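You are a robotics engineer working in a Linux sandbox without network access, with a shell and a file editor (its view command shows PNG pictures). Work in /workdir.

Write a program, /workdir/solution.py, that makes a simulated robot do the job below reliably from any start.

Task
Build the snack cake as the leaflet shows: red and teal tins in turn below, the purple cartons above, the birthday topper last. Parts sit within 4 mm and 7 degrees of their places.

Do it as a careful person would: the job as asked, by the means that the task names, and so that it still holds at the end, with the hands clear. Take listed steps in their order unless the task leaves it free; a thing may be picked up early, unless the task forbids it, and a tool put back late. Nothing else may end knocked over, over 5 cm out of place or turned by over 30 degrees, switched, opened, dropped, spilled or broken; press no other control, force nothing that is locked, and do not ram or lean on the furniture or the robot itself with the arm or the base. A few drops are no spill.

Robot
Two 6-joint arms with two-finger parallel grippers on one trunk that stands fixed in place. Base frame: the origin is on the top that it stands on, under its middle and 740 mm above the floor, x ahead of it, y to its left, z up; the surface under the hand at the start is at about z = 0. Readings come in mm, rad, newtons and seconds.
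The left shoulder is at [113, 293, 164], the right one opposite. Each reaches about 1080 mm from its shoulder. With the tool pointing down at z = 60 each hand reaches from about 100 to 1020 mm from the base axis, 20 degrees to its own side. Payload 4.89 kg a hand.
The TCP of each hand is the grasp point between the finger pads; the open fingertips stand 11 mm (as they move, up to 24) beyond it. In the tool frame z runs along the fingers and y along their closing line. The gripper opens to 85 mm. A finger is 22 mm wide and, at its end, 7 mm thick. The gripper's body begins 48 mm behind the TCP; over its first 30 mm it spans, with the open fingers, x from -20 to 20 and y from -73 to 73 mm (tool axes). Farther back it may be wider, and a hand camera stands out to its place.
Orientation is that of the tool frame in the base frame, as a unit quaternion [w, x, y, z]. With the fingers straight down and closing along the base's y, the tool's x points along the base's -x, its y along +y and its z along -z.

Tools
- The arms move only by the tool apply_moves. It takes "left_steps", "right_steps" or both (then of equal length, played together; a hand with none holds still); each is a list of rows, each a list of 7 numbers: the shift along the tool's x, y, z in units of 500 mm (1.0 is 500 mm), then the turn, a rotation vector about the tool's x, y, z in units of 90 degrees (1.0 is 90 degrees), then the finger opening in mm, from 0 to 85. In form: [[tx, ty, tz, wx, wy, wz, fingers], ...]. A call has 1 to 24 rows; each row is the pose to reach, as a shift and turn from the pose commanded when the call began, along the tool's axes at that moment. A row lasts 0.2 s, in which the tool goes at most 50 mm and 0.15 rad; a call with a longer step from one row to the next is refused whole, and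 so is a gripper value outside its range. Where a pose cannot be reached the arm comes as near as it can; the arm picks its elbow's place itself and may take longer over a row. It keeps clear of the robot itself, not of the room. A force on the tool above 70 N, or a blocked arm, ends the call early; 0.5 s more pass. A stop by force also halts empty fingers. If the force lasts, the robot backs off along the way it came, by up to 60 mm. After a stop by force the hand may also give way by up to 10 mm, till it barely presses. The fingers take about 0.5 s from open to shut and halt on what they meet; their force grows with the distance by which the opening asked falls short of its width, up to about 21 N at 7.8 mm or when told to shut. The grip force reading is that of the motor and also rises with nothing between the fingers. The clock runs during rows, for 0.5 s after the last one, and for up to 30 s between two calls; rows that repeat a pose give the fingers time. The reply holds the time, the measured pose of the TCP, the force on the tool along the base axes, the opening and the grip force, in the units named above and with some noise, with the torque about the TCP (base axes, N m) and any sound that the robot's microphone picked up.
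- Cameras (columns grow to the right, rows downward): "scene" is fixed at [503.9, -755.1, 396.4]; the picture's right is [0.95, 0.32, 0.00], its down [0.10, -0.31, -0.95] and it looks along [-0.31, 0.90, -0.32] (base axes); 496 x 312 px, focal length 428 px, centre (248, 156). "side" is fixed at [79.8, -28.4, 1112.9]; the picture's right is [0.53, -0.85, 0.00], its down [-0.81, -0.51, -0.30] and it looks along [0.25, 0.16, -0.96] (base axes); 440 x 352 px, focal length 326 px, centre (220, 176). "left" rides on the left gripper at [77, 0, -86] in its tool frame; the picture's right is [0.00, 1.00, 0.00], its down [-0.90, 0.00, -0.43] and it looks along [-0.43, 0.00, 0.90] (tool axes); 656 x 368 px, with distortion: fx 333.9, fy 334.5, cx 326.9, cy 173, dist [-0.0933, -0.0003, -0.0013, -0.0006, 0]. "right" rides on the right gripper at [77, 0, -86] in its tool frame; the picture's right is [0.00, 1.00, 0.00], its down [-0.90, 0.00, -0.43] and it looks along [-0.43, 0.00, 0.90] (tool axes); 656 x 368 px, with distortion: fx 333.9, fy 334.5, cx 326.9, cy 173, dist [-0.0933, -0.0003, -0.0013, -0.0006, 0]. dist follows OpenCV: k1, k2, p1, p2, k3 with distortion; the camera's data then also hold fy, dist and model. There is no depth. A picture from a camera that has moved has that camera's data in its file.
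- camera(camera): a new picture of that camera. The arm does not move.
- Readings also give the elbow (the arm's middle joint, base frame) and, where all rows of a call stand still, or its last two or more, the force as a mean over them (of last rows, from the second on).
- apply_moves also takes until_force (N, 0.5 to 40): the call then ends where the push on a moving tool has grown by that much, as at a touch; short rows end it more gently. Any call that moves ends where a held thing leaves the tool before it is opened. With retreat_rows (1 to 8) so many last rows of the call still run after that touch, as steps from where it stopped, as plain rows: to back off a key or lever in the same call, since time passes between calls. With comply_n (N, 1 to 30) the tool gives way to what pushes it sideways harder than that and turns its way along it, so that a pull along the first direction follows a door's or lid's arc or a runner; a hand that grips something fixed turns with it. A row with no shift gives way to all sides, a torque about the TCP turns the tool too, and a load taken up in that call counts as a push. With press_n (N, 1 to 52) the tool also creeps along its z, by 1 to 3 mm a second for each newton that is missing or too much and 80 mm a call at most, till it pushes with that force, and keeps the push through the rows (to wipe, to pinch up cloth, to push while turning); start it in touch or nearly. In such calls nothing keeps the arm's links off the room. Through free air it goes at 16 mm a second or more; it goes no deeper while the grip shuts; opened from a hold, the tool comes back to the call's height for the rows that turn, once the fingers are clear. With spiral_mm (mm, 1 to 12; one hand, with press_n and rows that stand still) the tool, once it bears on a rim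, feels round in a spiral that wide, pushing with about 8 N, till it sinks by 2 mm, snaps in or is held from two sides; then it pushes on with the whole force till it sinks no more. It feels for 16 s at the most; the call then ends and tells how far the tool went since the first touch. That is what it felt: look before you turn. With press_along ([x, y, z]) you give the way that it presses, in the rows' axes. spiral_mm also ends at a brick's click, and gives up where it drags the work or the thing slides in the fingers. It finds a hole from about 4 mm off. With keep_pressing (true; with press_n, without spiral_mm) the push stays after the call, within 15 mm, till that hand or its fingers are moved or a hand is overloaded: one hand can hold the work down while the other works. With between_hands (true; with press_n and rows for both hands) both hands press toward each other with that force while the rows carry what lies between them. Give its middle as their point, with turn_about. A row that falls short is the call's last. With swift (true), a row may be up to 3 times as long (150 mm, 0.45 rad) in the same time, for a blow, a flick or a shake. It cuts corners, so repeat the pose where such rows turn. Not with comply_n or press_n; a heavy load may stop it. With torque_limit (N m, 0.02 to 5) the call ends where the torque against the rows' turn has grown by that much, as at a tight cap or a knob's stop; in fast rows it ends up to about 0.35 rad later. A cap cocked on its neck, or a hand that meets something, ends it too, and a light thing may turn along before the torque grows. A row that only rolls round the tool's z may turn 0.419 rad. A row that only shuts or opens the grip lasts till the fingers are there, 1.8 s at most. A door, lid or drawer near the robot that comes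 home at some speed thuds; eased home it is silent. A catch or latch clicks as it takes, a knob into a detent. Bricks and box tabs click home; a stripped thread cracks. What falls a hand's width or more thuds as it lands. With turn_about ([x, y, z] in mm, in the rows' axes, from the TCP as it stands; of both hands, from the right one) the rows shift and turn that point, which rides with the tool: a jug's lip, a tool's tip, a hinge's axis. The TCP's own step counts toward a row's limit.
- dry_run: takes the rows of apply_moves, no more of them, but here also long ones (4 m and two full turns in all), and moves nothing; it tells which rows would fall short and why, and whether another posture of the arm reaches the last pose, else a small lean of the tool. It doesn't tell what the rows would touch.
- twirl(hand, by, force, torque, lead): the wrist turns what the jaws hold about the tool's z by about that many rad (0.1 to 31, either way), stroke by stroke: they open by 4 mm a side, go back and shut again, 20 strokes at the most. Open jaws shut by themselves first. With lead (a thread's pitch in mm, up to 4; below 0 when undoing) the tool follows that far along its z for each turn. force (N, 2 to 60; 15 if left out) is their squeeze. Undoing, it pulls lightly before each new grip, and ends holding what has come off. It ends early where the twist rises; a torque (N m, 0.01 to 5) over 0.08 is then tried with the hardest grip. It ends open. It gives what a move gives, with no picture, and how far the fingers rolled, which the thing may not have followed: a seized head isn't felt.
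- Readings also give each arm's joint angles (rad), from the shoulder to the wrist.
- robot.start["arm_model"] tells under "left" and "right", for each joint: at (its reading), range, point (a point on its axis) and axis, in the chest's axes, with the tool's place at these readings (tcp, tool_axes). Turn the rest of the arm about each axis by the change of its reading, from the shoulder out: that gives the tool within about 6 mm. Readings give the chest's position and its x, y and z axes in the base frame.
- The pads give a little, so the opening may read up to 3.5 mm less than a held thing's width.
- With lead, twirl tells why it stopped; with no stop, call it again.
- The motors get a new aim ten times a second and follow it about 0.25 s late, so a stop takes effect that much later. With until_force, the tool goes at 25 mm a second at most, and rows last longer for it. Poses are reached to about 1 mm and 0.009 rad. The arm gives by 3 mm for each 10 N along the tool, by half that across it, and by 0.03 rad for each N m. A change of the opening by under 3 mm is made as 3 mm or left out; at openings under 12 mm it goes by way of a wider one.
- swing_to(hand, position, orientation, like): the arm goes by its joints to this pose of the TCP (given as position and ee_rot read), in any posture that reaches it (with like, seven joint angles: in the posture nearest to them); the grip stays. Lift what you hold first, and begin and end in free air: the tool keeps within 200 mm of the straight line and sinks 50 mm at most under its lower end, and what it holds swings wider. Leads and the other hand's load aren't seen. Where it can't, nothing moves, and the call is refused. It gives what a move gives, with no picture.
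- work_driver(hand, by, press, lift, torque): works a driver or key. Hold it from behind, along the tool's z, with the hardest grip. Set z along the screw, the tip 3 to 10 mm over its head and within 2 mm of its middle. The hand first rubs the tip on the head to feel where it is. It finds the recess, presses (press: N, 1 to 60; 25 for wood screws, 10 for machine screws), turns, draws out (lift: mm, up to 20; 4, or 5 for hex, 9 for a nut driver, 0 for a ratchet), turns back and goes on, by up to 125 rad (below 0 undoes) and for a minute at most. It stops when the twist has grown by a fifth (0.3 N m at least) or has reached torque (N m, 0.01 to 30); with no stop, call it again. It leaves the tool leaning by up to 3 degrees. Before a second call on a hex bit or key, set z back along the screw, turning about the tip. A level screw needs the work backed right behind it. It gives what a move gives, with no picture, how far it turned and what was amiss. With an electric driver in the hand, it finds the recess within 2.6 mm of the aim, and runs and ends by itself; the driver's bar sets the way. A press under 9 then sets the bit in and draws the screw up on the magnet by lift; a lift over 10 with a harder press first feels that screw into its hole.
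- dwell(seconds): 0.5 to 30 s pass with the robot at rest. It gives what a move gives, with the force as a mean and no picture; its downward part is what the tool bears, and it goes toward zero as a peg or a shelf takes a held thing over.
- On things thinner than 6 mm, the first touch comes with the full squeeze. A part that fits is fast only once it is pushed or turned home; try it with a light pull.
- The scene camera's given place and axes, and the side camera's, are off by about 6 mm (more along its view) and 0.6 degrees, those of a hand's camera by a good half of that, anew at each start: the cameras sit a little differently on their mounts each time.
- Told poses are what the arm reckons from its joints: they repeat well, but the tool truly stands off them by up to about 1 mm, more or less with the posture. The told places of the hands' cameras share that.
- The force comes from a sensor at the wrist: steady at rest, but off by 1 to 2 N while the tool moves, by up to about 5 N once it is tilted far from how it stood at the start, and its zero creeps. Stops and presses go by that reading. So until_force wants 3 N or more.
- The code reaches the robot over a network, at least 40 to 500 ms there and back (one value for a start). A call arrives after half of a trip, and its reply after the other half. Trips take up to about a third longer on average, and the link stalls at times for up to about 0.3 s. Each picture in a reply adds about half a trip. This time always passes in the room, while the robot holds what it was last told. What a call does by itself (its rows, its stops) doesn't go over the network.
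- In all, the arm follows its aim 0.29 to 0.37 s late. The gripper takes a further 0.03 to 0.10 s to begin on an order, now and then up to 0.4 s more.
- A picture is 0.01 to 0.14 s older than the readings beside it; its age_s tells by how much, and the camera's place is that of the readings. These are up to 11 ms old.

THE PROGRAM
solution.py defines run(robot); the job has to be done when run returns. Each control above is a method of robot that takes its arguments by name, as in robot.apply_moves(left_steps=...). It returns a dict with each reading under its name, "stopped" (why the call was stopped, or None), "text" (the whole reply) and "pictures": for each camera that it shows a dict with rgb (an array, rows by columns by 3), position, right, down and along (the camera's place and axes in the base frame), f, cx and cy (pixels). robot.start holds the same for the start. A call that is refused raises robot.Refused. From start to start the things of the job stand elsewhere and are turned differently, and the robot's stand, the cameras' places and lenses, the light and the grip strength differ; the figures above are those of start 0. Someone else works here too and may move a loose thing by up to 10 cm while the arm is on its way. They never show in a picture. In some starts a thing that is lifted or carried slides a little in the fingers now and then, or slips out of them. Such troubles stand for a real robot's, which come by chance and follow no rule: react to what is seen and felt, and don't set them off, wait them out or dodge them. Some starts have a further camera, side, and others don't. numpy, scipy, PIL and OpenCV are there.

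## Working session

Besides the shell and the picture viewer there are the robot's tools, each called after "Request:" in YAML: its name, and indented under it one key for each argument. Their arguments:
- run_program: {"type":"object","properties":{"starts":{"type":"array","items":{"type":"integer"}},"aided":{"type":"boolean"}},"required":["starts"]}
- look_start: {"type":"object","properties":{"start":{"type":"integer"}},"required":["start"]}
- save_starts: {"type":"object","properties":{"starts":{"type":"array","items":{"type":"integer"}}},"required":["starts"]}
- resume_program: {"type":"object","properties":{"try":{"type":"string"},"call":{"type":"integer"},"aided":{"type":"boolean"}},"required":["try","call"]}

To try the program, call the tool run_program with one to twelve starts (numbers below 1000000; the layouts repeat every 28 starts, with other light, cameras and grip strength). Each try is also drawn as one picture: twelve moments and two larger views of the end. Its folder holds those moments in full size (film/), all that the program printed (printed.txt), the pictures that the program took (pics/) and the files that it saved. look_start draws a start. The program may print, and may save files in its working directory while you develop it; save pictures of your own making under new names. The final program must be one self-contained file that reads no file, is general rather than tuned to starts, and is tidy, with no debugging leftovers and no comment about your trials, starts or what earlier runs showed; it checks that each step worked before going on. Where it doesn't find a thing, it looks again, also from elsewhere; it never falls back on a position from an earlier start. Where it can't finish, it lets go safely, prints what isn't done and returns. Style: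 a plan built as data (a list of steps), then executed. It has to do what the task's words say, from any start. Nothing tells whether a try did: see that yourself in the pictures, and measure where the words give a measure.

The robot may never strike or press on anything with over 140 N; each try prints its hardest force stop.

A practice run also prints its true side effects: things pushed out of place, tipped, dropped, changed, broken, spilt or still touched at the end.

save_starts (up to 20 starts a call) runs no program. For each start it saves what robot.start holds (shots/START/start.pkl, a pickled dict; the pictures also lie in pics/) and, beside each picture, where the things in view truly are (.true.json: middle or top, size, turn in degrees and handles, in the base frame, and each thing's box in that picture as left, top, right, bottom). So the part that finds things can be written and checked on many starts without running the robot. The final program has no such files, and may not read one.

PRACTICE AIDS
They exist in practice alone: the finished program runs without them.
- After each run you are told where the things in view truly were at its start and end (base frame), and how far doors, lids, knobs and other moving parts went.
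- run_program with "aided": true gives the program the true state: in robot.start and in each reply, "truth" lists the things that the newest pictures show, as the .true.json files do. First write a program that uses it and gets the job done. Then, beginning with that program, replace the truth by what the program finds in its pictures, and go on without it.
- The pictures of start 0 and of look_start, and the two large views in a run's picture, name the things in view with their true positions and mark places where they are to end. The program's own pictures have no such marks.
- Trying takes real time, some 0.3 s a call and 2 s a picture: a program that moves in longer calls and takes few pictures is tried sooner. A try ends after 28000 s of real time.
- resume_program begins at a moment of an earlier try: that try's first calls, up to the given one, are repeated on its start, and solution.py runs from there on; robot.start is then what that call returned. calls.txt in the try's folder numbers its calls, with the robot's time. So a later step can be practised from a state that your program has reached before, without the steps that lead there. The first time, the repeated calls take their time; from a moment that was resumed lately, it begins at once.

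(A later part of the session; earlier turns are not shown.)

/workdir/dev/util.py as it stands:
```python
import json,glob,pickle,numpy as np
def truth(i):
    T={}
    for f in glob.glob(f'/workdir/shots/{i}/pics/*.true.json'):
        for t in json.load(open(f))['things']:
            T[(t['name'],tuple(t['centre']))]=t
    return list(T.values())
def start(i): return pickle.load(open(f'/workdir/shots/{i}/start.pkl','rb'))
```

View /workdir/dev/a.png

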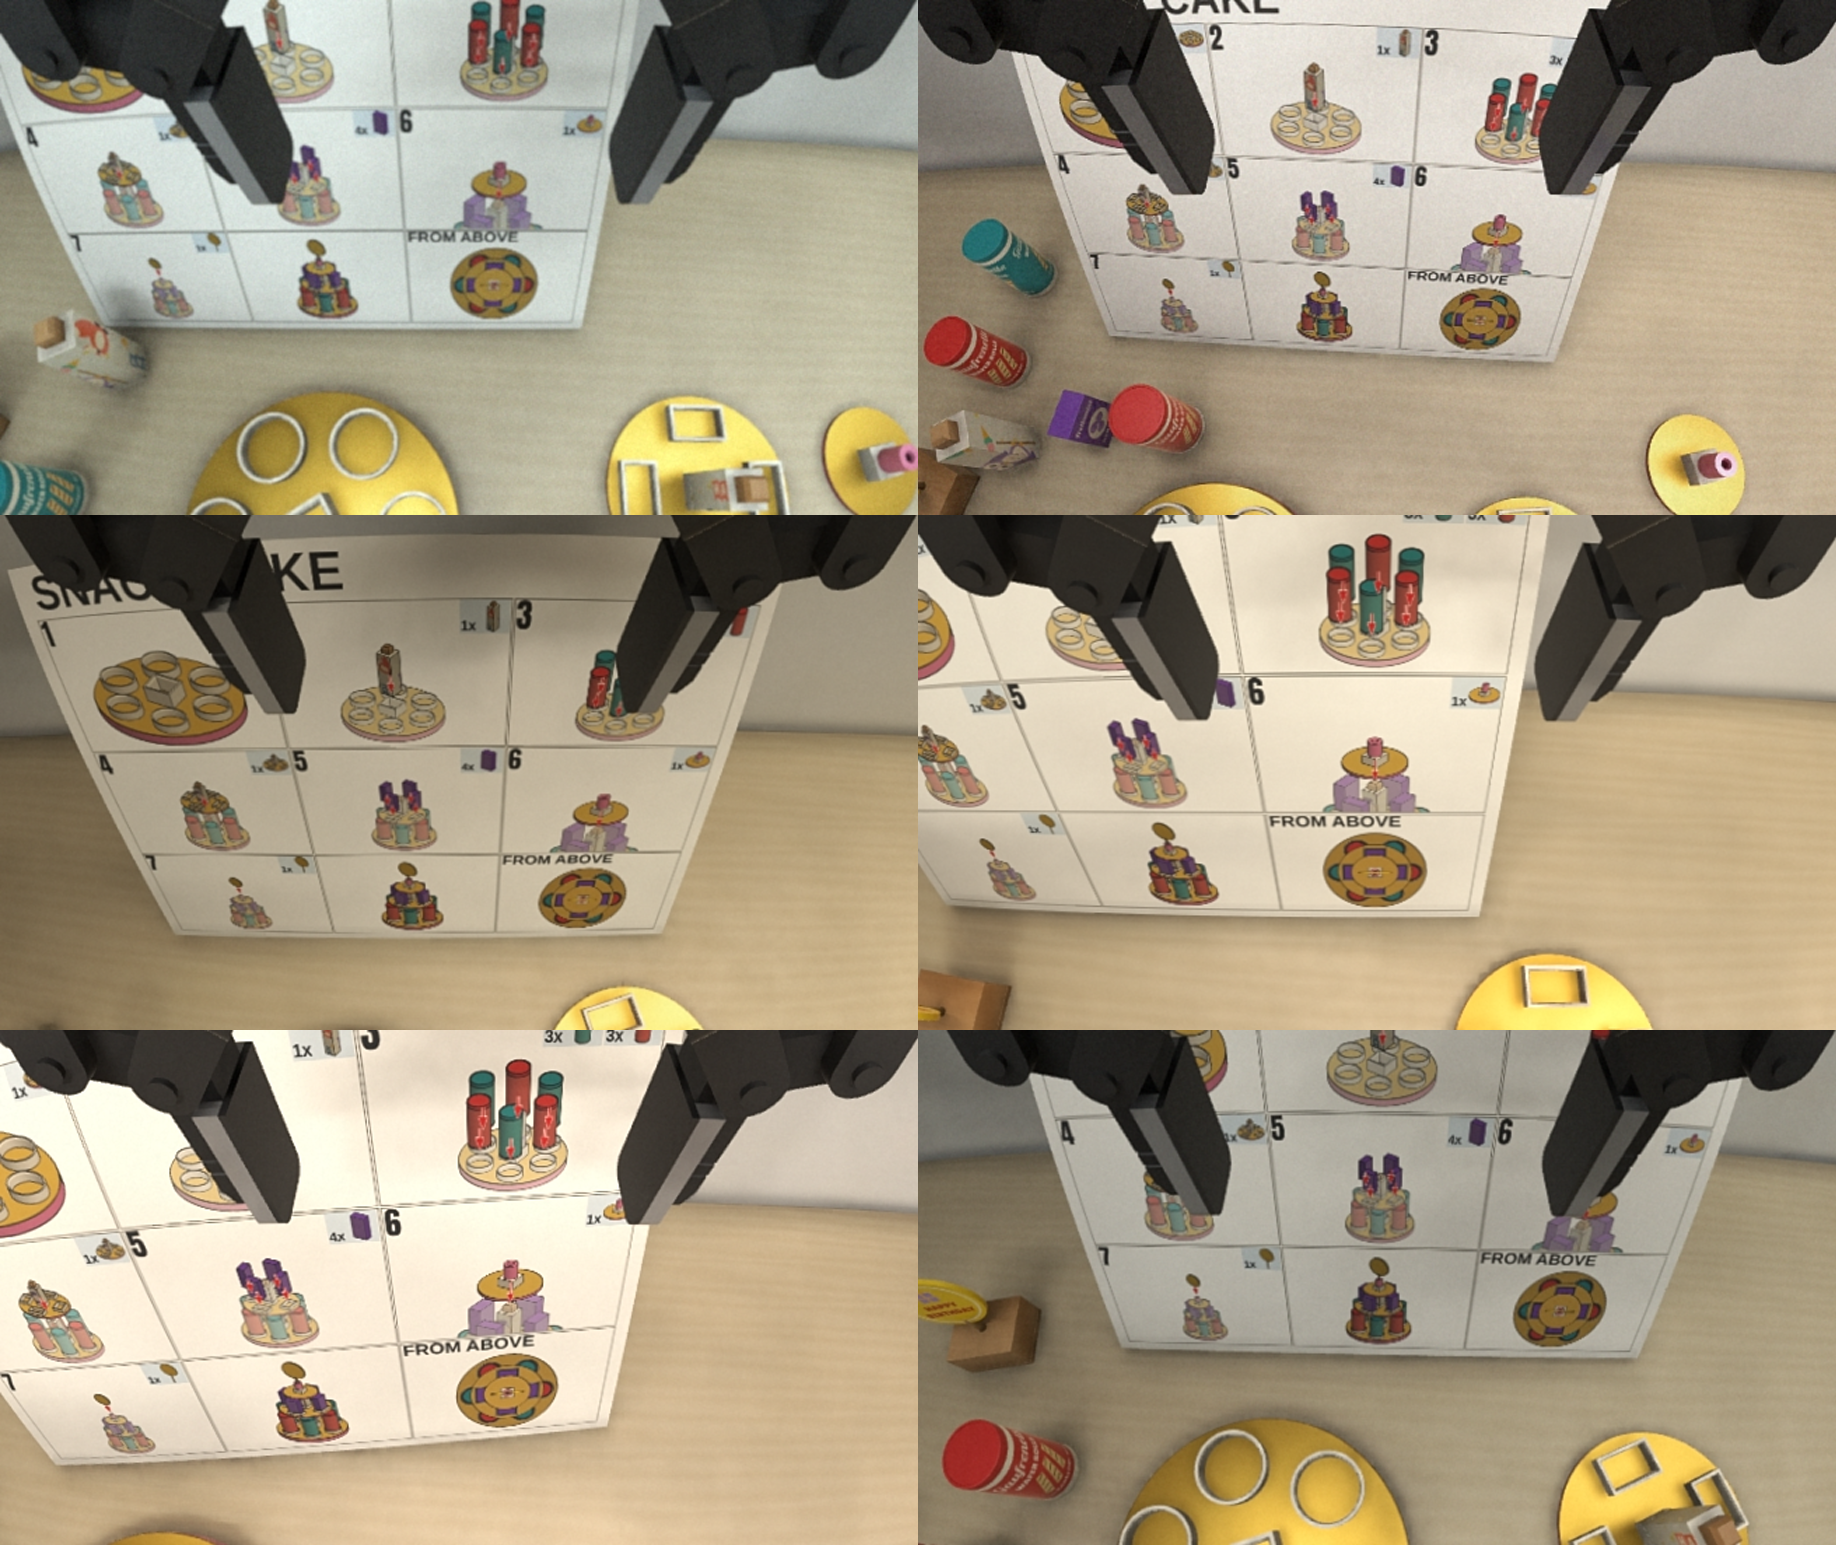

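Request:
look_start:
  start: 1

```text
clock: 0.0
left_position: [437.2, 471.8, 288.6]
left_ee_rot: [0.0, 0.0, 1.0, 0.0]
left_force: [0.0, 0.0, 0.0]
left_moment: [0.0, 0.0, 0.0]
left_finger_gap: 85.2
left_grasp_force: 0.1
left_joint angles: [-0.497, -0.321, 0.0, 1.984, 1.663, 1.571, -0.496]
left_elbow: [-55.0, 350.0, 567.0]
right_position: [474.8, -4.5, 292.3]
right_ee_rot: [0.0, 0.0, 1.0, 0.0]
right_force: [0.0, 0.0, 0.0]
right_moment: [0.0, 0.0, 0.0]
right_finger_gap: 85.2
right_grasp_force: 0.0
right_joint angles: [0.555, 0.195, 0.0, 1.496, 1.691, 1.571, 0.555]
right_elbow: [126.1, -371.1, 580.8]
chest position: [-0.1, 0.0, 163.9]
chest axes: [[1.0, 0.0, 0.0], [0.0, 1.0, 0.0], [0.0, 0.0, 1.0]]
pictures: runs/003_start1/pics/000_scene.png, runs/003_start1/pics/000_right.png, runs/003_start1/pics/000_left.png, runs/003_start1/pics/000_side.png
```

```bash
cd /workdir/dev; python3 - <<'E'
from util import *
for i in range(0,28):
    s=start(i)
    T=truth(i)
    d={t['name']:t for t in T}
    def f(n): 
        t=d.get(n); return (t['centre'][:2],t['yaw']) if t else None
    print(i,'board',f('round cake board'),'mid',f('middle tier'),'top',f('top tier'),'topper',f('birthday topper'),'hold',f('topper holder'),'leaf',f('leaflet'))
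for i in (6,9,18):
    s=start(i); print(s['left_joint angles'],s['right_joint angles'],s['left_ee_rot'],s['right_ee_rot'],s['arm_model']['left']['point'][0],s['arm_model']['right']['point'][0])
E
```

```text
0 board ([364.0, 71.0], 19.0) mid ([382.0, -205.0], 20.0) top ([101.0, -110.0], -161.0) topper ([526.0, 317.0], -80.0) hold None leaf ([613.0, -8.0], -91.0)
1 board ([372.0, 93.0], -147.0) mid ([396.0, -189.0], -3.0) top ([407.0, -347.0], 96.0) topper ([428.0, 422.0], -113.0) hold None leaf ([624.0, 100.0], -90.0)
2 board ([335.0, 0.0], -90.0) mid ([403.0, -221.0], -160.0) top ([306.0, -403.0], -154.0) topper ([454.0, 299.0], -115.0) hold None leaf ([620.0, 38.0], -92.0)
3 board ([304.0, 120.0], -90.0) mid ([321.0, -130.0], -88.0) top ([410.0, -290.0], 8.0) topper ([381.0, 386.0], -107.0) hold None leaf ([616.0, 32.0], -93.0)
4 board ([370.0, 92.0], -174.0) mid ([308.0, -136.0], -93.0) top ([360.0, -363.0], 84.0) topper ([400.0, 273.0], -104.0) hold None leaf None
5 board ([360.0, 31.0], -93.0) mid ([423.0, -184.0], 15.0) top ([371.0, -412.0], 145.0) topper ([408.0, 305.0], -55.0) hold None leaf ([632.0, -12.0], -90.0)
6 board ([351.0, 502.0], -84.0) mid ([441.0, 293.0], 179.0) top ([151.0, 128.0], 112.0) topper ([358.0, 715.0], -50.0) hold ([358.0, 715.0], 130.0) leaf None
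7 board ([351.0, -5.0], -90.0) mid ([398.0, -201.0], 173.0) top ([327.0, -413.0], -107.0) topper ([359.0, 286.0], -126.0) hold None leaf None
8 board ([325.0, -8.0], -89.0) mid ([399.0, -219.0], -91.0) top ([465.0, -375.0], 151.0) topper ([451.0, 276.0], -104.0) hold None leaf ([613.0, 67.0], -85.0)
9 board ([264.0, 442.0], 91.0) mid ([432.0, 243.0], -95.0) top ([491.0, 0.0], -44.0) topper ([438.0, 604.0], -61.0) hold None leaf None
10 board ([301.0, 197.0], -94.0) mid ([314.0, -20.0], -99.0) top ([250.0, -255.0], -95.0) topper ([354.0, 464.0], -90.0) hold None leaf None
11 board ([348.0, 425.0], -79.0) mid ([401.0, 160.0], -76.0) top ([138.0, 260.0], 72.0) topper ([371.0, 624.0], -80.0) hold ([371.0, 624.0], 100.0) leaf None
12 board ([335.0, 0.0], -90.0) mid ([391.0, -215.0], -86.0) top ([196.0, -315.0], 73.0) topper ([323.0, 333.0], -81.0) hold None leaf None
13 board ([335.0, 494.0], -92.0) mid ([312.0, 243.0], -10.0) top ([523.0, 200.0], -144.0) topper ([375.0, 778.0], -111.0) hold ([375.0, 778.0], 69.0) leaf None
14 board ([337.0, 125.0], -166.0) mid ([345.0, -95.0], -97.0) top ([437.0, -285.0], -63.0) topper ([505.0, 327.0], -87.0) hold None leaf ([598.0, 51.0], -88.0)
15 board ([377.0, 9.0], -87.0) mid ([386.0, -225.0], 5.0) top ([203.0, -285.0], 48.0) topper ([447.0, 227.0], -96.0) hold None leaf None
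16 board ([328.0, -21.0], -88.0) mid ([437.0, -234.0], -2.0) top ([195.0, -199.0], 82.0) topper ([456.0, 189.0], -93.0) hold None leaf ([632.0, 23.0], -90.0)
17 board ([283.0, 39.0], -91.0) mid ([318.0, -163.0], -92.0) top ([386.0, -325.0], -91.0) topper ([339.0, 234.0], -112.0) hold ([339.0, 234.0], 68.0) leaf None
18 board ([277.0, 287.0], 96.0) mid ([280.0, 75.0], -103.0) top ([465.0, -68.0], 107.0) topper ([450.0, 594.0], -107.0) hold ([450.0, 594.0], 73.0) leaf None
19 board ([373.0, -11.0], 88.0) mid ([317.0, -222.0], -86.0) top ([466.0, -336.0], -170.0) topper ([346.0, 309.0], -119.0) hold None leaf ([621.0, -14.0], -89.0)
20 board ([340.0, -2.0], -89.0) mid ([334.0, -398.0], 115.0) top ([88.0, -116.0], -99.0) topper ([549.0, 278.0], -116.0) hold None leaf None
21 board ([357.0, 66.0], -85.0) mid ([358.0, -176.0], -101.0) top ([258.0, -406.0], -93.0) topper ([412.0, 347.0], -78.0) hold None leaf ([611.0, -22.0], -85.0)
22 board ([356.0, 113.0], -89.0) mid ([342.0, -109.0], -84.0) top ([537.0, -266.0], 177.0) topper ([391.0, 380.0], -101.0) hold None leaf ([624.0, 100.0], -90.0)
23 board ([335.0, 0.0], -90.0) mid ([333.0, -226.0], -4.0) top ([365.0, -425.0], 169.0) topper ([437.0, 223.0], -81.0) hold None leaf ([617.0, 23.0], -92.0)
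24 board ([253.0, 45.0], -91.0) mid ([282.0, -202.0], -87.0) top ([445.0, -293.0], -32.0) topper ([337.0, 312.0], -54.0) hold None leaf None
25 board ([351.0, 2.0], -93.0) mid ([384.0, -234.0], 124.0) top ([444.0, -423.0], 7.0) topper ([423.0, 257.0], -78.0) hold ([423.0, 257.0], 102.0) leaf None
26 board ([314.0, -7.0], -87.0) mid ([392.0, -208.0], -95.0) top ([352.0, -413.0], -4.0) topper ([414.0, 280.0], -86.0) hold None leaf None
27 board ([374.0, 25.0], -97.0) mid ([331.0, -251.0], -96.0) top ([496.0, -354.0], -40.0) topper ([298.0, 236.0], -86.0) hold ([298.0, 236.0], 94.0) leaf None
[-1.543, 0.012, 0.0, 1.593, 1.606, 1.571, -1.543] [0.724, 0.147, 0.0, 1.484, 1.63, 1.567, 0.726] [0.0, 0.0, 1.0, 0.0] [-0.001, 0.001, 1.0, 0.001] [60.0, 420.0, 0.0] [60.0, -420.0, 0.0]
[-1.543, 0.023, 0.0, 1.625, 1.649, 1.569, -1.545] [0.604, 0.246, 0.0, 1.361, 1.607, 1.571, 0.604] [0.001, 0.001, 1.0, 0.001] [0.0, 0.0, 1.0, 0.0] [60.0, 420.0, 0.0] [60.0, -420.0, 0.0]
[-1.243, 0.024, 0.0, 1.737, 1.761, 1.571, -1.243] [0.745, 0.18, 0.0, 1.525, 1.705, 1.569, 0.745] [0.0, 0.0, 1.0, 0.0] [0.0, 0.0, 1.0, 0.001] [60.0, 420.0, 0.0] [60.0, -420.0, 0.0]
```

```bash
cd /workdir/runs/003_start1; ls -R . | head -30; cd pics; python3 -c "
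import cv2,numpy as np
a=cv2.resize(cv2.imread('000_scene.png'),None,fx=1.6,fy=1.6);b=cv2.resize(cv2.imread('000_side.png'),None,fx=1.6,fy=1.6)
h=max(a.shape[0],b.shape[0])
a=np.pad(a,((0,h-a.shape[0]),(0,0),(0,0)));b=np.pad(b,((0,h-b.shape[0]),(0,0),(0,0)))
cv2.imwrite('/workdir/dev/a.png',np.hstack([a,b]))"
```

```text
.:
pics

./pics:
000_left.json
000_left.png
000_right.json
000_right.png
000_scene.json
000_scene.png
000_side.json
000_side.png
```

View /workdir/dev/a.png

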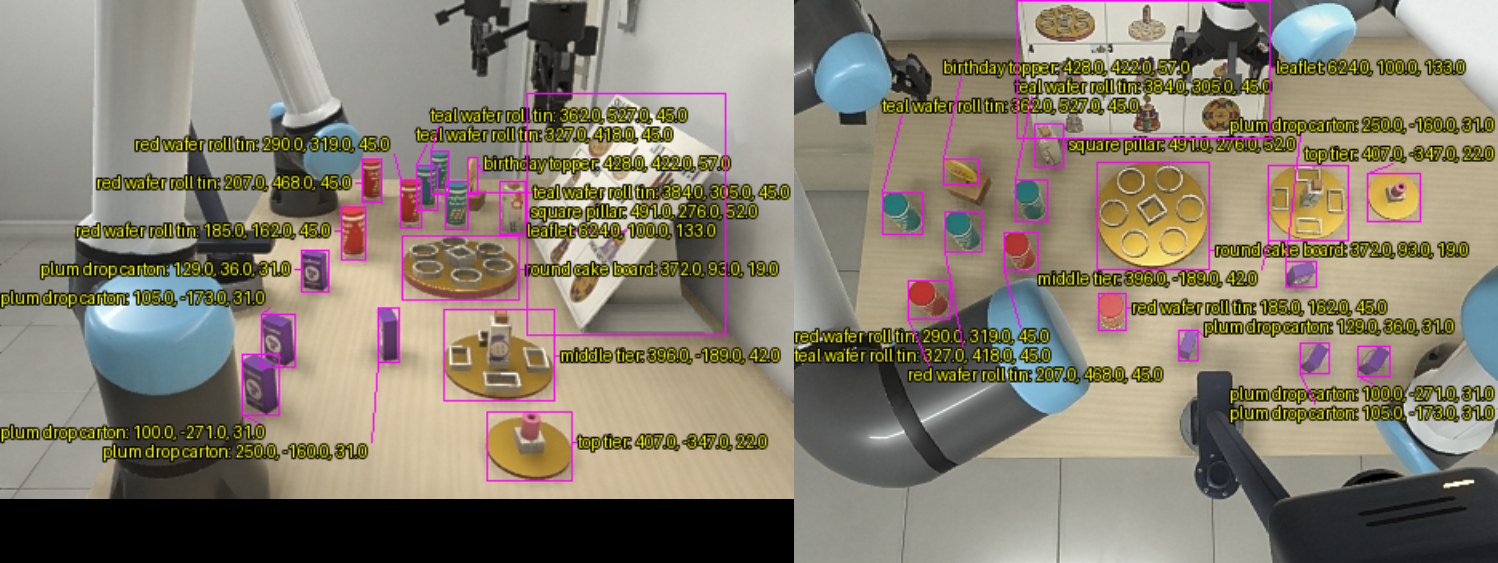

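```bash
cd /workdir; cat > dev/explib.py <<'E'
import numpy as np, pickle, time
from scipy.spatial.transform import Rotation as Rot
def down(yaw,tilt=0):
    """camera side (tool x) points to azimuth yaw+180; tilt>0 leans fingers toward tool -x"""
    return Rot.from_euler('z',yaw,degrees=True).as_matrix()@np.diag([-1.,1,-1])@Rot.from_euler('y',-tilt,degrees=True).as_matrix()
class X:
    def __init__(s,robot):
        s.r=robot; s.last=robot.start; s.log=[]; s.grip={'left':85,'right':85}
    def pose(s,h):
        q=s.last[h+'_ee_rot']
        return np.array(s.last[h+'_position'],float),Rot.from_quat([q[1],q[2],q[3],q[0]]).as_matrix()
    def go(s,h,p,R=None,g=None,step=45,**kw):
        if g is not None: s.grip[h]=g
        for it in range(6):
            p0,R0=s.pose(h)
            if R is None: R=R0
            d=R0.T@(np.array(p,float)-p0); w=Rot.from_matrix(R0.T@R).as_rotvec()
            n=int(max(np.ceil(np.linalg.norm(d)/step),np.ceil(np.linalg.norm(w)/0.14),1))
            rows=[[*(d*k/n/500),*(w*k/n/(np.pi/2)),s.grip[h]] for k in range(1,min(n,24)+1)]
            s.last=s.r.apply_moves(**{h+'_steps':[[float(x) for x in r] for r in rows]},**kw)
            if n<=24: break
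        p1,R1=s.pose(h)
        print('go',h,np.round(p,1),'err',np.round(p1-p,2),np.round(Rot.from_matrix(R1@R.T).as_rotvec(),4),s.last['stopped'],list(s.last['pictures']),s.last['clock'])
        return s.last
    def snap(s,c,name):
        r=s.r.camera(camera=c); s.last={**s.last,**r}
        s.log.append(dict(name=name,cam=c,pic=dict(r['pictures'][c]),read={k:v for k,v in s.last.items() if k not in('pictures','text')}))
        return r
    def look(s,h,target,dist,yaw,tilt,name):
        R=down(yaw,tilt); a=R@np.array([-0.43,0,0.903])
        p=np.array(target)-a*dist-R@np.array([77,0,-86.])
        s.go(h,p,R); s.snap(h,name)
    def save(s): pickle.dump(s.log,open('log.pkl','wb'))
E
cat dev/explib.py > solution.py; cat >> solution.py <<'E'
def run(robot):
    x=X(robot)
    r=x.go('right',[400,-100,300],down(0)); print(r['text']); print({k:v for k,v in r.items() if k not in('pictures','text','truth')})
    r=x.snap('right','first'); print(r['text'],list(r))
    x.go('right',[380,0,250],down(0))
    for yaw,tilt,d in((0,-25,260),(0,0,250),(70,0,230),(-70,0,230),(90,25,260)):
        x.look('right',[372,93,20],d,yaw,tilt,'board')
    x.go('right',[396,-189,250],down(0))
    for yaw,tilt,d in((0,-25,240),(0,0,220),(80,0,220),(-80,0,220),(0,30,230)):
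        x.look('right',[396,-189,25],d,yaw,tilt,'mid')
    x.go('right',[396,-300,200],down(0))
    for yaw,tilt,d in((0,-25,180),(0,0,170),(-80,0,170),(-80,35,190)):
        x.look('right',[407,-347,20],d,yaw,tilt,'top')
    x.go('right',[300,-200,200],down(0))
    x.look('right',[250,-160,40],190,0,0,'carton')
    x.look('right',[250,-160,40],190,60,20,'carton')
    x.go('right',[380,-100,300],down(0))
    x.look('right',[615,100,140],330,0,25,'leaf')
    x.look('right',[560,-30,50],185,0,10,'leaf')
    x.look('right',[560,100,50],185,0,10,'leaf')
    x.go('right',[380,-100,300],down(0))
    x.go('left',[400,420,260],down(0))
    for yaw,tilt,d in((0,-25,210),(-23,20,210),(-90,10,210)):
        x.look('left',[428,422,70],d,yaw,tilt,'topper')
    x.go('left',[400,320,260],down(0))
    for yaw,tilt,d in((0,-25,200),(0,20,220),(-60,0,200)):
        x.look('left',[491,276,70],d,yaw,tilt,'pillar')
    x.look('left',[290,319,60],190,0,0,'tin')
    x.look('left',[384,305,60],230,-30,30,'tin')
    x.go('left',[400,330,260],down(0))
    x.go('right',[400,-150,330],down(0))
    x.go('right',[400,-100,330],down(90,55)); x.snap('right','gripper')
    x.go('left',[400,330,260],down(90));  x.snap('right','gripper')
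    x.go('left',[400,330,260],down(90),g=42);x.go('left',[400,330,260],down(90),g=42);  x.snap('right','gripper'); x.snap('left','fingers')
    x.go('left',[400,330,260],down(90),g=0);x.go('left',[400,330,260],down(90),g=0);  x.snap('right','gripper'); x.snap('left','fingers')
    r=robot.dry_run(left_steps=[[0.6,-0.5,0.3,0,0,0,0],[3,0,0,0,0,0,0]]); print(r)
    x.save()
E
```

```text
(no output)
```

Request:
run_program:
  starts: [1]
  aided: true

```text
start 1: the program ran to its end; ended at 102 s after 79 calls; force stops 0; side effects: none; picture: runs/004_start1/film.png
truly, at the start (base frame, mm): round cake board middle [372.0, 93.0, 19.0], turned -147.0 degrees; square pillar middle [491.0, 276.0, 52.0], turned 25.0 degrees; red wafer roll tin middle [290.0, 319.0, 45.0], turned -23.0 degrees; teal wafer roll tin middle [327.0, 418.0, 45.0], turned -9.0 degrees; red wafer roll tin middle [207.0, 468.0, 45.0], turned 151.0 degrees; teal wafer roll tin middle [362.0, 527.0, 45.0], turned -22.0 degrees; red wafer roll tin middle [185.0, 162.0, 45.0], turned -161.0 degrees; teal wafer roll tin middle [384.0, 305.0, 45.0], turned 100.0 degrees; middle tier middle [396.0, -189.0, 42.0], turned -3.0 degrees; plum drop carton middle [129.0, 36.0, 31.0], turned 159.0 degrees; plum drop carton middle [100.0, -271.0, 31.0], turned 143.0 degrees; plum drop carton middle [105.0, -173.0, 31.0], turned 148.0 degrees; plum drop carton middle [250.0, -160.0, 31.0], turned -75.0 degrees; top tier middle [407.0, -347.0, 22.0], turned 96.0 degrees; birthday topper middle [428.0, 422.0, 57.0], turned -113.0 degrees; leaflet middle [624.0, 100.0, 133.0], turned -90.0 degrees
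truly, at the end (base frame, mm): round cake board middle [372.0, 93.0, 19.0], turned -147.0 degrees; square pillar middle [491.0, 276.0, 52.0], turned 25.0 degrees; red wafer roll tin middle [290.0, 319.0, 45.0], turned -23.0 degrees; teal wafer roll tin middle [327.0, 418.0, 45.0], turned -9.0 degrees; red wafer roll tin middle [207.0, 468.0, 45.0], turned 151.0 degrees; teal wafer roll tin middle [362.0, 527.0, 45.0], turned -22.0 degrees; red wafer roll tin middle [185.0, 162.0, 45.0], turned -161.0 degrees; teal wafer roll tin middle [384.0, 305.0, 45.0], turned 100.0 degrees; middle tier middle [396.0, -189.0, 42.0], turned -3.0 degrees; plum drop carton middle [129.0, 36.0, 31.0], turned 159.0 degrees; plum drop carton middle [100.0, -271.0, 31.0], turned 143.0 degrees; plum drop carton middle [105.0, -173.0, 31.0], turned 148.0 degrees; plum drop carton middle [250.0, -160.0, 31.0], turned -75.0 degrees; top tier middle [407.0, -347.0, 22.0], turned 96.0 degrees; birthday topper middle [428.0, 422.0, 57.0], turned -113.0 degrees; topper holder middle [428.0, 422.0, 15.0], turned 67.0 degrees
reaches the last pose from here)', 'left hand would fall short': 'row 2 (row 2: the arm would meet the other arm; short by 1014.0 mm and 0.0 rad; no clear posture reaches the last pose from here)', 'truth': [{'name': 'round cake board', 'centre': [372.0, 93.0, 19.0], 'size': [200.0, 200.0, 38.0], 'yaw': -147.0, 'tilt': 0, 'foot_top_z': [0.0, 38.0]}, {'name': 'square pillar', 'centre': [491.0, 276.0, 52.0], 'size': [30.0, 30.0, 104.0], 'yaw': 25.0, 'tilt': 0, 'foot_top_z': [0.0, 104.0]}, {'name': 'red wafer roll tin', 'centre': [290.0, 319.0, 45.0], 'size': [42.0, 42.0, 89.0], 'yaw': -23.0, 'tilt': 0, 'foot_top_z': [0.0, 89.0]}, {'name': 'teal wafer roll tin', 'centre': [327.0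, 418.0, 45.0], 'size': [42.0, 42.0, 89.0], 'yaw': -9.0, 'tilt': 0, 'foot_top_z': [0.0, 89.0]}, {'name': 'red wafer roll tin', 'centre': [207.0, 468.0, 45.0], 'size': [42.0, 42.0, 89.0], 'yaw': 151.0, 'tilt': 0, 'foot_top_z': [0.0, 89.0]}, {'name': 'teal wafer roll tin', 'centre': [362.0, 527.0, 45.0], 'size': [42.0, 42.0, 89.0], 'yaw': -22.0, 'tilt': 0, 'foot_top_z': [0.0, 89.0]}, {'name': 'red wafer roll tin', 'centre': [185.0, 162.0, 45.0], 'size': [42.0, 42.0, 89.0], 'yaw': -161.0, 'tilt': 0, 'foot_top_z': [0.0, 89.0]}, {'name': 'teal wafer roll tin', 'centre': [384.0, 305.0, 45.0], 'size': [42.0, 42.0, 89.0], 'yaw': 100.0, 'tilt': 0, 'foot_top_z': [0.0, 89.0]}, {'name': 'middle tier', 'centre': [396.0, -189.0, 42.0], 'size': [144.0, 144.0, 83.0], 'yaw': -3.0, 'tilt': 0, 'foot_top_z': [0.0, 83.0]}, {'name': 'plum drop carton', 'centre': [129.0, 36.0, 31.0], 'size': [36.0, 20.0, 62.0], 'yaw': 159.0, 'tilt': 0, 'foot_top_z': [0.0, 62.0]}, {'name': 'plum drop carton', 'centre': [100.0, -271.0, 31.0], 'size': [36.0, 20.0, 62.0], 'yaw': 143.0, 'tilt': 0, 'foot_top_z': [0.0, 62.0]}, {'name': 'plum drop carton', 'centre': [105.0, -173.0, 31.0], 'size': [36.0, 20.0, 62.0], 'yaw': 148.0, 'tilt': 0, 'foot_top_z': [0.0, 62.0]}, {'name': 'plum drop carton', 'centre': [250.0, -160.0, 31.0], 'size': [36.0, 20.0, 62.0], 'yaw': -75.0, 'tilt': 0, 'foot_top_z': [0.0, 62.0]}, {'name': 'top tier', 'centre': [407.0, -347.0, 22.0], 'size': [92.0, 92.0, 44.0], 'yaw': 96.0, 'tilt': 0, 'foot_top_z': [0.0, 44.0]}, {'name': 'birthday topper', 'centre': [428.0, 422.0, 57.0], 'size': [64.0, 6.0, 104.0], 'yaw': -113.0, 'tilt': 0, 'foot_top_z': [5.0, 109.0]}, {'name': 'topper holder', 'centre': [428.0, 422.0, 15.0], 'size': [60.0, 50.0, 30.0], 'yaw': 67.0, 'tilt': 0, 'foot_top_z': [0.0, 30.0]}], 'pictures':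 {}}
```

```bash
cd /workdir/runs/004_start1; ls . ; ls pics | wc -l; ls pics | head -8; cut -c1-420 printed.txt | head -75; tail -1 printed.txt | cut -c1-700; head -5 calls.txt
```

```text
calls.txt
film
film.png
log.pkl
pics
printed.txt
solution.py
76
000_left.json
000_left.png
000_right.json
000_right.png
000_scene.json
000_scene.png
000_side.json
000_side.png
go right [ 400 -100  300] err [ 0.  -0.2 -0.2] [ 0.004 -0.002  0.   ] None [] 1.3
clock: 1.3
left_position: [437.2, 471.5, 288.5]
left_ee_rot: [0.0, 0.0, 1.0, 0.0]
left_force: [0.0, -0.1, 0.4]
left_moment: [0.03, 0.01, -0.01]
left_finger_gap: 85.2
left_grasp_force: 0.1
left_joint angles: [-0.496, -0.321, 0.0, 1.984, 1.663, 1.571, -0.496]
left_elbow: [-53.8, 350.1, 567.0]
right_position: [400.0, -100.2, 299.8]
right_ee_rot: [0.001, 0.0, 1.0, 0.002]
right_force: [-0.1, -0.1, -0.5]
right_moment: [0.01, -0.01, -0.01]
right_finger_gap: 85.2
right_grasp_force: 0.0
right_joint angles: [0.463, -0.103, 0.0, 1.789, 1.691, 1.569, 0.463]
right_elbow: [18.2, -432.8, 587.2]
right joints allow a turn about the tool's z of: [2.443, -3.491]
chest position: [-0.1, 0.0, 163.9]
chest axes: [[1.0, -0.0001, 0.0], [0.0001, 1.0, 0.0], [0.0, 0.0, 1.0]]
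{'stopped': None, 'clock': 1.3, 'left_position': [437.2, 471.5, 288.5], 'left_ee_rot': [0.0, 0.0, 1.0, 0.0], 'left_force': [0.0, -0.1, 0.4], 'left_moment': [0.03, 0.01, -0.01], 'left_finger_gap': 85.2, 'left_grasp_force': 0.1, 'left_joint angles': [-0.496, -0.321, 0.0, 1.984, 1.663, 1.571, -0.496], 'left_elbow': [-53.8, 350.1, 567.0], 'right_position': [400.0, -100.2, 299.8], 'right_ee_rot': [0.001, 0.0, 1.0, 0.002],
taken ['stopped', 'text', 'taken', 'truth', 'pictures']
go right [380   0 250] err [-0.6  0.3 -0.1] [-0.008  0.002  0.   ] None [] 2.9
go right [403.3  93.  169.5] err [0.66 0.5  0.35] [ 0.0013 -0.0031  0.0059] None [] 4.4
go right [341.5  93.  159.8] err [-0.5  -0.3  -0.05] [ 0.002  0.006 -0.006] None [] 6.2
go right [364.5  72.4 141.7] err [ 0.89 -0.12 -0.09] [0.     0.     0.0009] None [] 9.0
go right [364.5 113.6 141.7] err [-0.01  0.12  0.31] [-0.0028 -0.0005 -0.0009] None [] 13.6
go right [372.   -1.4 140.1] err [-0.7   0.22 -0.63] [ 0.0087 -0.0058  0.0002] None [] 18.7
go right [ 396 -189  250] err [0.6 0.8 1.3] [-0.008  0.006 -0.002] None [] 22.1
go right [ 427.5 -189.   154.5] err [-0.2   0.1  -0.55] [0.0024 0.0012 0.0015] None [] 23.6
go right [ 378.4 -189.   137.7] err [ 0.1  -0.6  -0.06] [ 0.004 -0.002  0.   ] None [] 25.4
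go right [ 392.9 -206.3  137.7] err [0.76 0.43 0.34] [0.0002 0.0028 0.0032] None [] 28.4
go right [ 392.9 -171.7  137.7] err [-0.14  0.07 -0.56] [-0.0054 -0.0033 -0.0032] None [] 33.4
go right [ 316.2 -189.   119.4] err [-0.49  0.1   0.16] [ 0.0053 -0.0047  0.0035] None [] 36.5
go right [ 396 -300  200] err [ 0.3 -0.5  1. ] [ 0.     0.002 -0.004] None [] 38.3
go right [ 439.  -347.    89.5] err [-0.38  0.1  -1.44] [-0.0004  0.0012 -0.002 ] None [] 39.9
go right [ 410.9 -347.    87.5] err [0.6  0.3  0.99] [0.    0.    0.002] None [] 41.6
go right [ 407.7 -350.8   87.5] err [ 0.32 -0.36 -0.51] [-0.0043  0.001  -0.0032] None [] 44.6
go right [ 397.8 -294.9   87.4] err [-0.81 -0.83  0.7 ] [-0.0021  0.0005  0.0019] None [] 46.6
go right [ 300 -200  200] err [-1.2  0.5  0. ] [ 0.004 -0.004  0.   ] None [] 49.8
go right [ 245.3 -160.   125.6] err [ 0.8  -0.8   0.03] [ 0.    -0.004  0.006] None [] 51.1
go right [ 233.2 -189.2  118.8] err [-0.16  0.57  0.1 ] [-0.0025  0.0021 -0.0035] None [] 53.7
go right [ 380 -100  300] err [ 0.4 -1.2 -0.4] [ 0.     0.002 -0.002] None [] 56.2
go right [466.6 100.  304.7] err [ 0.01  1.   -0.  ] [0.0035 0.0051 0.0028] None [] 58.0
go right [543.4 -30.  129.4] err [ 0.19 -0.8   0.02] [ 0.0016 -0.0037  0.0042] None [] 60.3
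go right [543.4 100.  129.4] err [ 0.39  0.5  -0.38] [-0.0035 -0.0017 -0.0063] None [] 62.0
go right [ 380 -100  300] err [ 1.  -0.3  0.9] [0.002 0.002 0.   ] None [] 64.4
go left [400 420 260] err [-0.4  0.2  0.3] [ 0.004 -0.002  0.   ] None [] 65.6
go left [459.7 422.  169.5] err [ 0.26 -0.2  -0.94] [-0.0039  0.0032  0.0009] None [] 67.1
go left [383.9 440.7 162.8] err [-0.47 -0.23  0.47] [-0.001  -0.0039 -0.0036] None [] 69.5
go left [428.  453.1 169.7] err [ 0.3   0.31 -0.15] [0.0018 0.0032 0.004 ] None [] 72.3
go left [400 320 260] err [-0.5  0.   0.5] [0.004 0.    0.   ] None [] 75.7
go left [522.8 276.  159.5] err [-0.12 -0.5  -0.34] [-0.0048 -0.0007 -0.003 ] None [] 77.3
go left [435.9 276.  169.8] err [-0.13  0.1   0.45] [-0.0023  0.0013  0.0016] None [] 79.5
go left [486.5 283.8 164.6] err [ 0.2  -0.69 -0.1 ] [0.002  0.0035 0.0017] None [] 82.1
go left [285.3 319.  145.6] err [ 0.    0.8  -1.17] [ 0.    -0.008  0.   ] None [] 84.7
go left [314.9 344.9 154.4] err [-7.38 -6.51 -2.74] [0.0422 0.1421 0.1421] None [] 86.7
go left [400 330 260] err [-0.1 -0.3 -0.2] [0.    0.008 0.002] None [] 88.6
go right [ 400 -150  330] err [-0.3  0.1 -0.3] [ 0.    -0.004  0.   ] None [] 89.8
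go right [ 400 -100  330] err [ 0.7 -0.2  0.9] [ 0.0003 -0.0001  0.0032] None [] 93.3
go left [400 330 260] err [ 0.  -0.2  0.2] [ 0.0014 -0.0014  0.0014] None [] 96.7
go left [400 330 260] err [0.  0.1 0.1] [-0.0014 -0.0014  0.    ] None [] 98.5
go left [400 330 260] err [0.  0.1 0.1] [-0.0014 -0.0014  0.    ] None [] 99.4
go left [400 330 260] err [0.  0.1 0. ] [-0.0014 -0.0014  0.    ] None [] 100.8
go left [400 330 260] err [0.  0.1 0.1] [-0.0014 -0.0014  0.    ] None [] 101.8
{'stopped': None, 'text': 'left hand would fall short: row 2 (row 2: the arm would meet the other arm; short by 1014.0 mm and 0.0 rad; no clear posture reaches the last pose from here)', 'left hand would fall short': 'row 2 (row 2: the arm would meet the other arm; short by 1014.0 mm and 0.0 rad; no clear posture reaches the last pose from here)', 'truth': [{'name': 'round cake board', 'centre': [372.0, 93.0, 19.0], 
{'stopped': None, 'text': 'left hand would fall short: row 2 (row 2: the arm would meet the other arm; short by 1014.0 mm and 0.0 rad; no clear posture reaches the last pose from here)', 'left hand would fall short': 'row 2 (row 2: the arm would meet the other arm; short by 1014.0 mm and 0.0 rad; no clear posture reaches the last pose from here)', 'truth': [{'name': 'round cake board', 'centre': [372.0, 93.0, 19.0], 'size': [200.0, 200.0, 38.0], 'yaw': -147.0, 'tilt': 0, 'foot_top_z': [0.0, 38.0]}, {'name': 'square pillar', 'centre': [491.0, 276.0, 52.0], 'size': [30.0, 30.0, 104.0], 'yaw': 25.0, 'tilt': 0, 'foot_top_z': [0.0, 104.0]}, {'name': 'red wafer roll tin', 'centre': [290.0, 319.0, 
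1 1.3 s apply_moves
2 1.4 s camera
3 2.9 s apply_moves
4 4.4 s apply_moves
5 4.6 s camera
```

```bash
cd /workdir/dev; cat >> util.py <<'E'
import cv2
def sheet(ims,cols,out,scale=1.0,labels=None):
    L=[]
    for k,im in enumerate(ims):
        im=np.ascontiguousarray(im[:,:,::-1])
        if scale!=1: im=cv2.resize(im,None,fx=scale,fy=scale,interpolation=cv2.INTER_CUBIC if scale>1 else cv2.INTER_AREA)
        cv2.putText(im,str(labels[k] if labels else k),(4,16),0,0.55,(255,0,0),2)
        L.append(im)
    H=max(i.shape[0] for i in L);W=max(i.shape[1] for i in L)
    L=[np.pad(i,((0,H-i.shape[0]),(0,W-i.shape[1]),(0,0))) for i in L]
    while len(L)%cols: L.append(np.zeros_like(L[0]))
    cv2.imwrite(out,np.vstack([np.hstack(L[r:r+cols]) for r in range(0,len(L),cols)]))
E
python3 - <<'E'
from util import *
L=pickle.load(open('../runs/004_start1/log.pkl','rb'))
print([(i,l['name']) for i,l in enumerate(L)])
idx=[1,2,5,6,8,10,11,12,14,15,16,17]
sheet([L[i]['pic']['rgb'] for i in idx],3,'a.png',1.0,idx)
idx=[18,19,20,21,22,23,24,26,27,29,31,32]
sheet([L[i]['pic']['rgb'] for i in idx],3,'b.png',1.0,idx)
E
```

```text
[(0, 'first'), (1, 'board'), (2, 'board'), (3, 'board'), (4, 'board'), (5, 'board'), (6, 'mid'), (7, 'mid'), (8, 'mid'), (9, 'mid'), (10, 'mid'), (11, 'top'), (12, 'top'), (13, 'top'), (14, 'top'), (15, 'carton'), (16, 'carton'), (17, 'leaf'), (18, 'leaf'), (19, 'leaf'), (20, 'topper'), (21, 'topper'), (22, 'topper'), (23, 'pillar'), (24, 'pillar'), (25, 'pillar'), (26, 'tin'), (27, 'tin'), (28, 'gripper'), (29, 'gripper'), (30, 'gripper'), (31, 'fingers'), (32, 'gripper'), (33, 'fingers')]
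```

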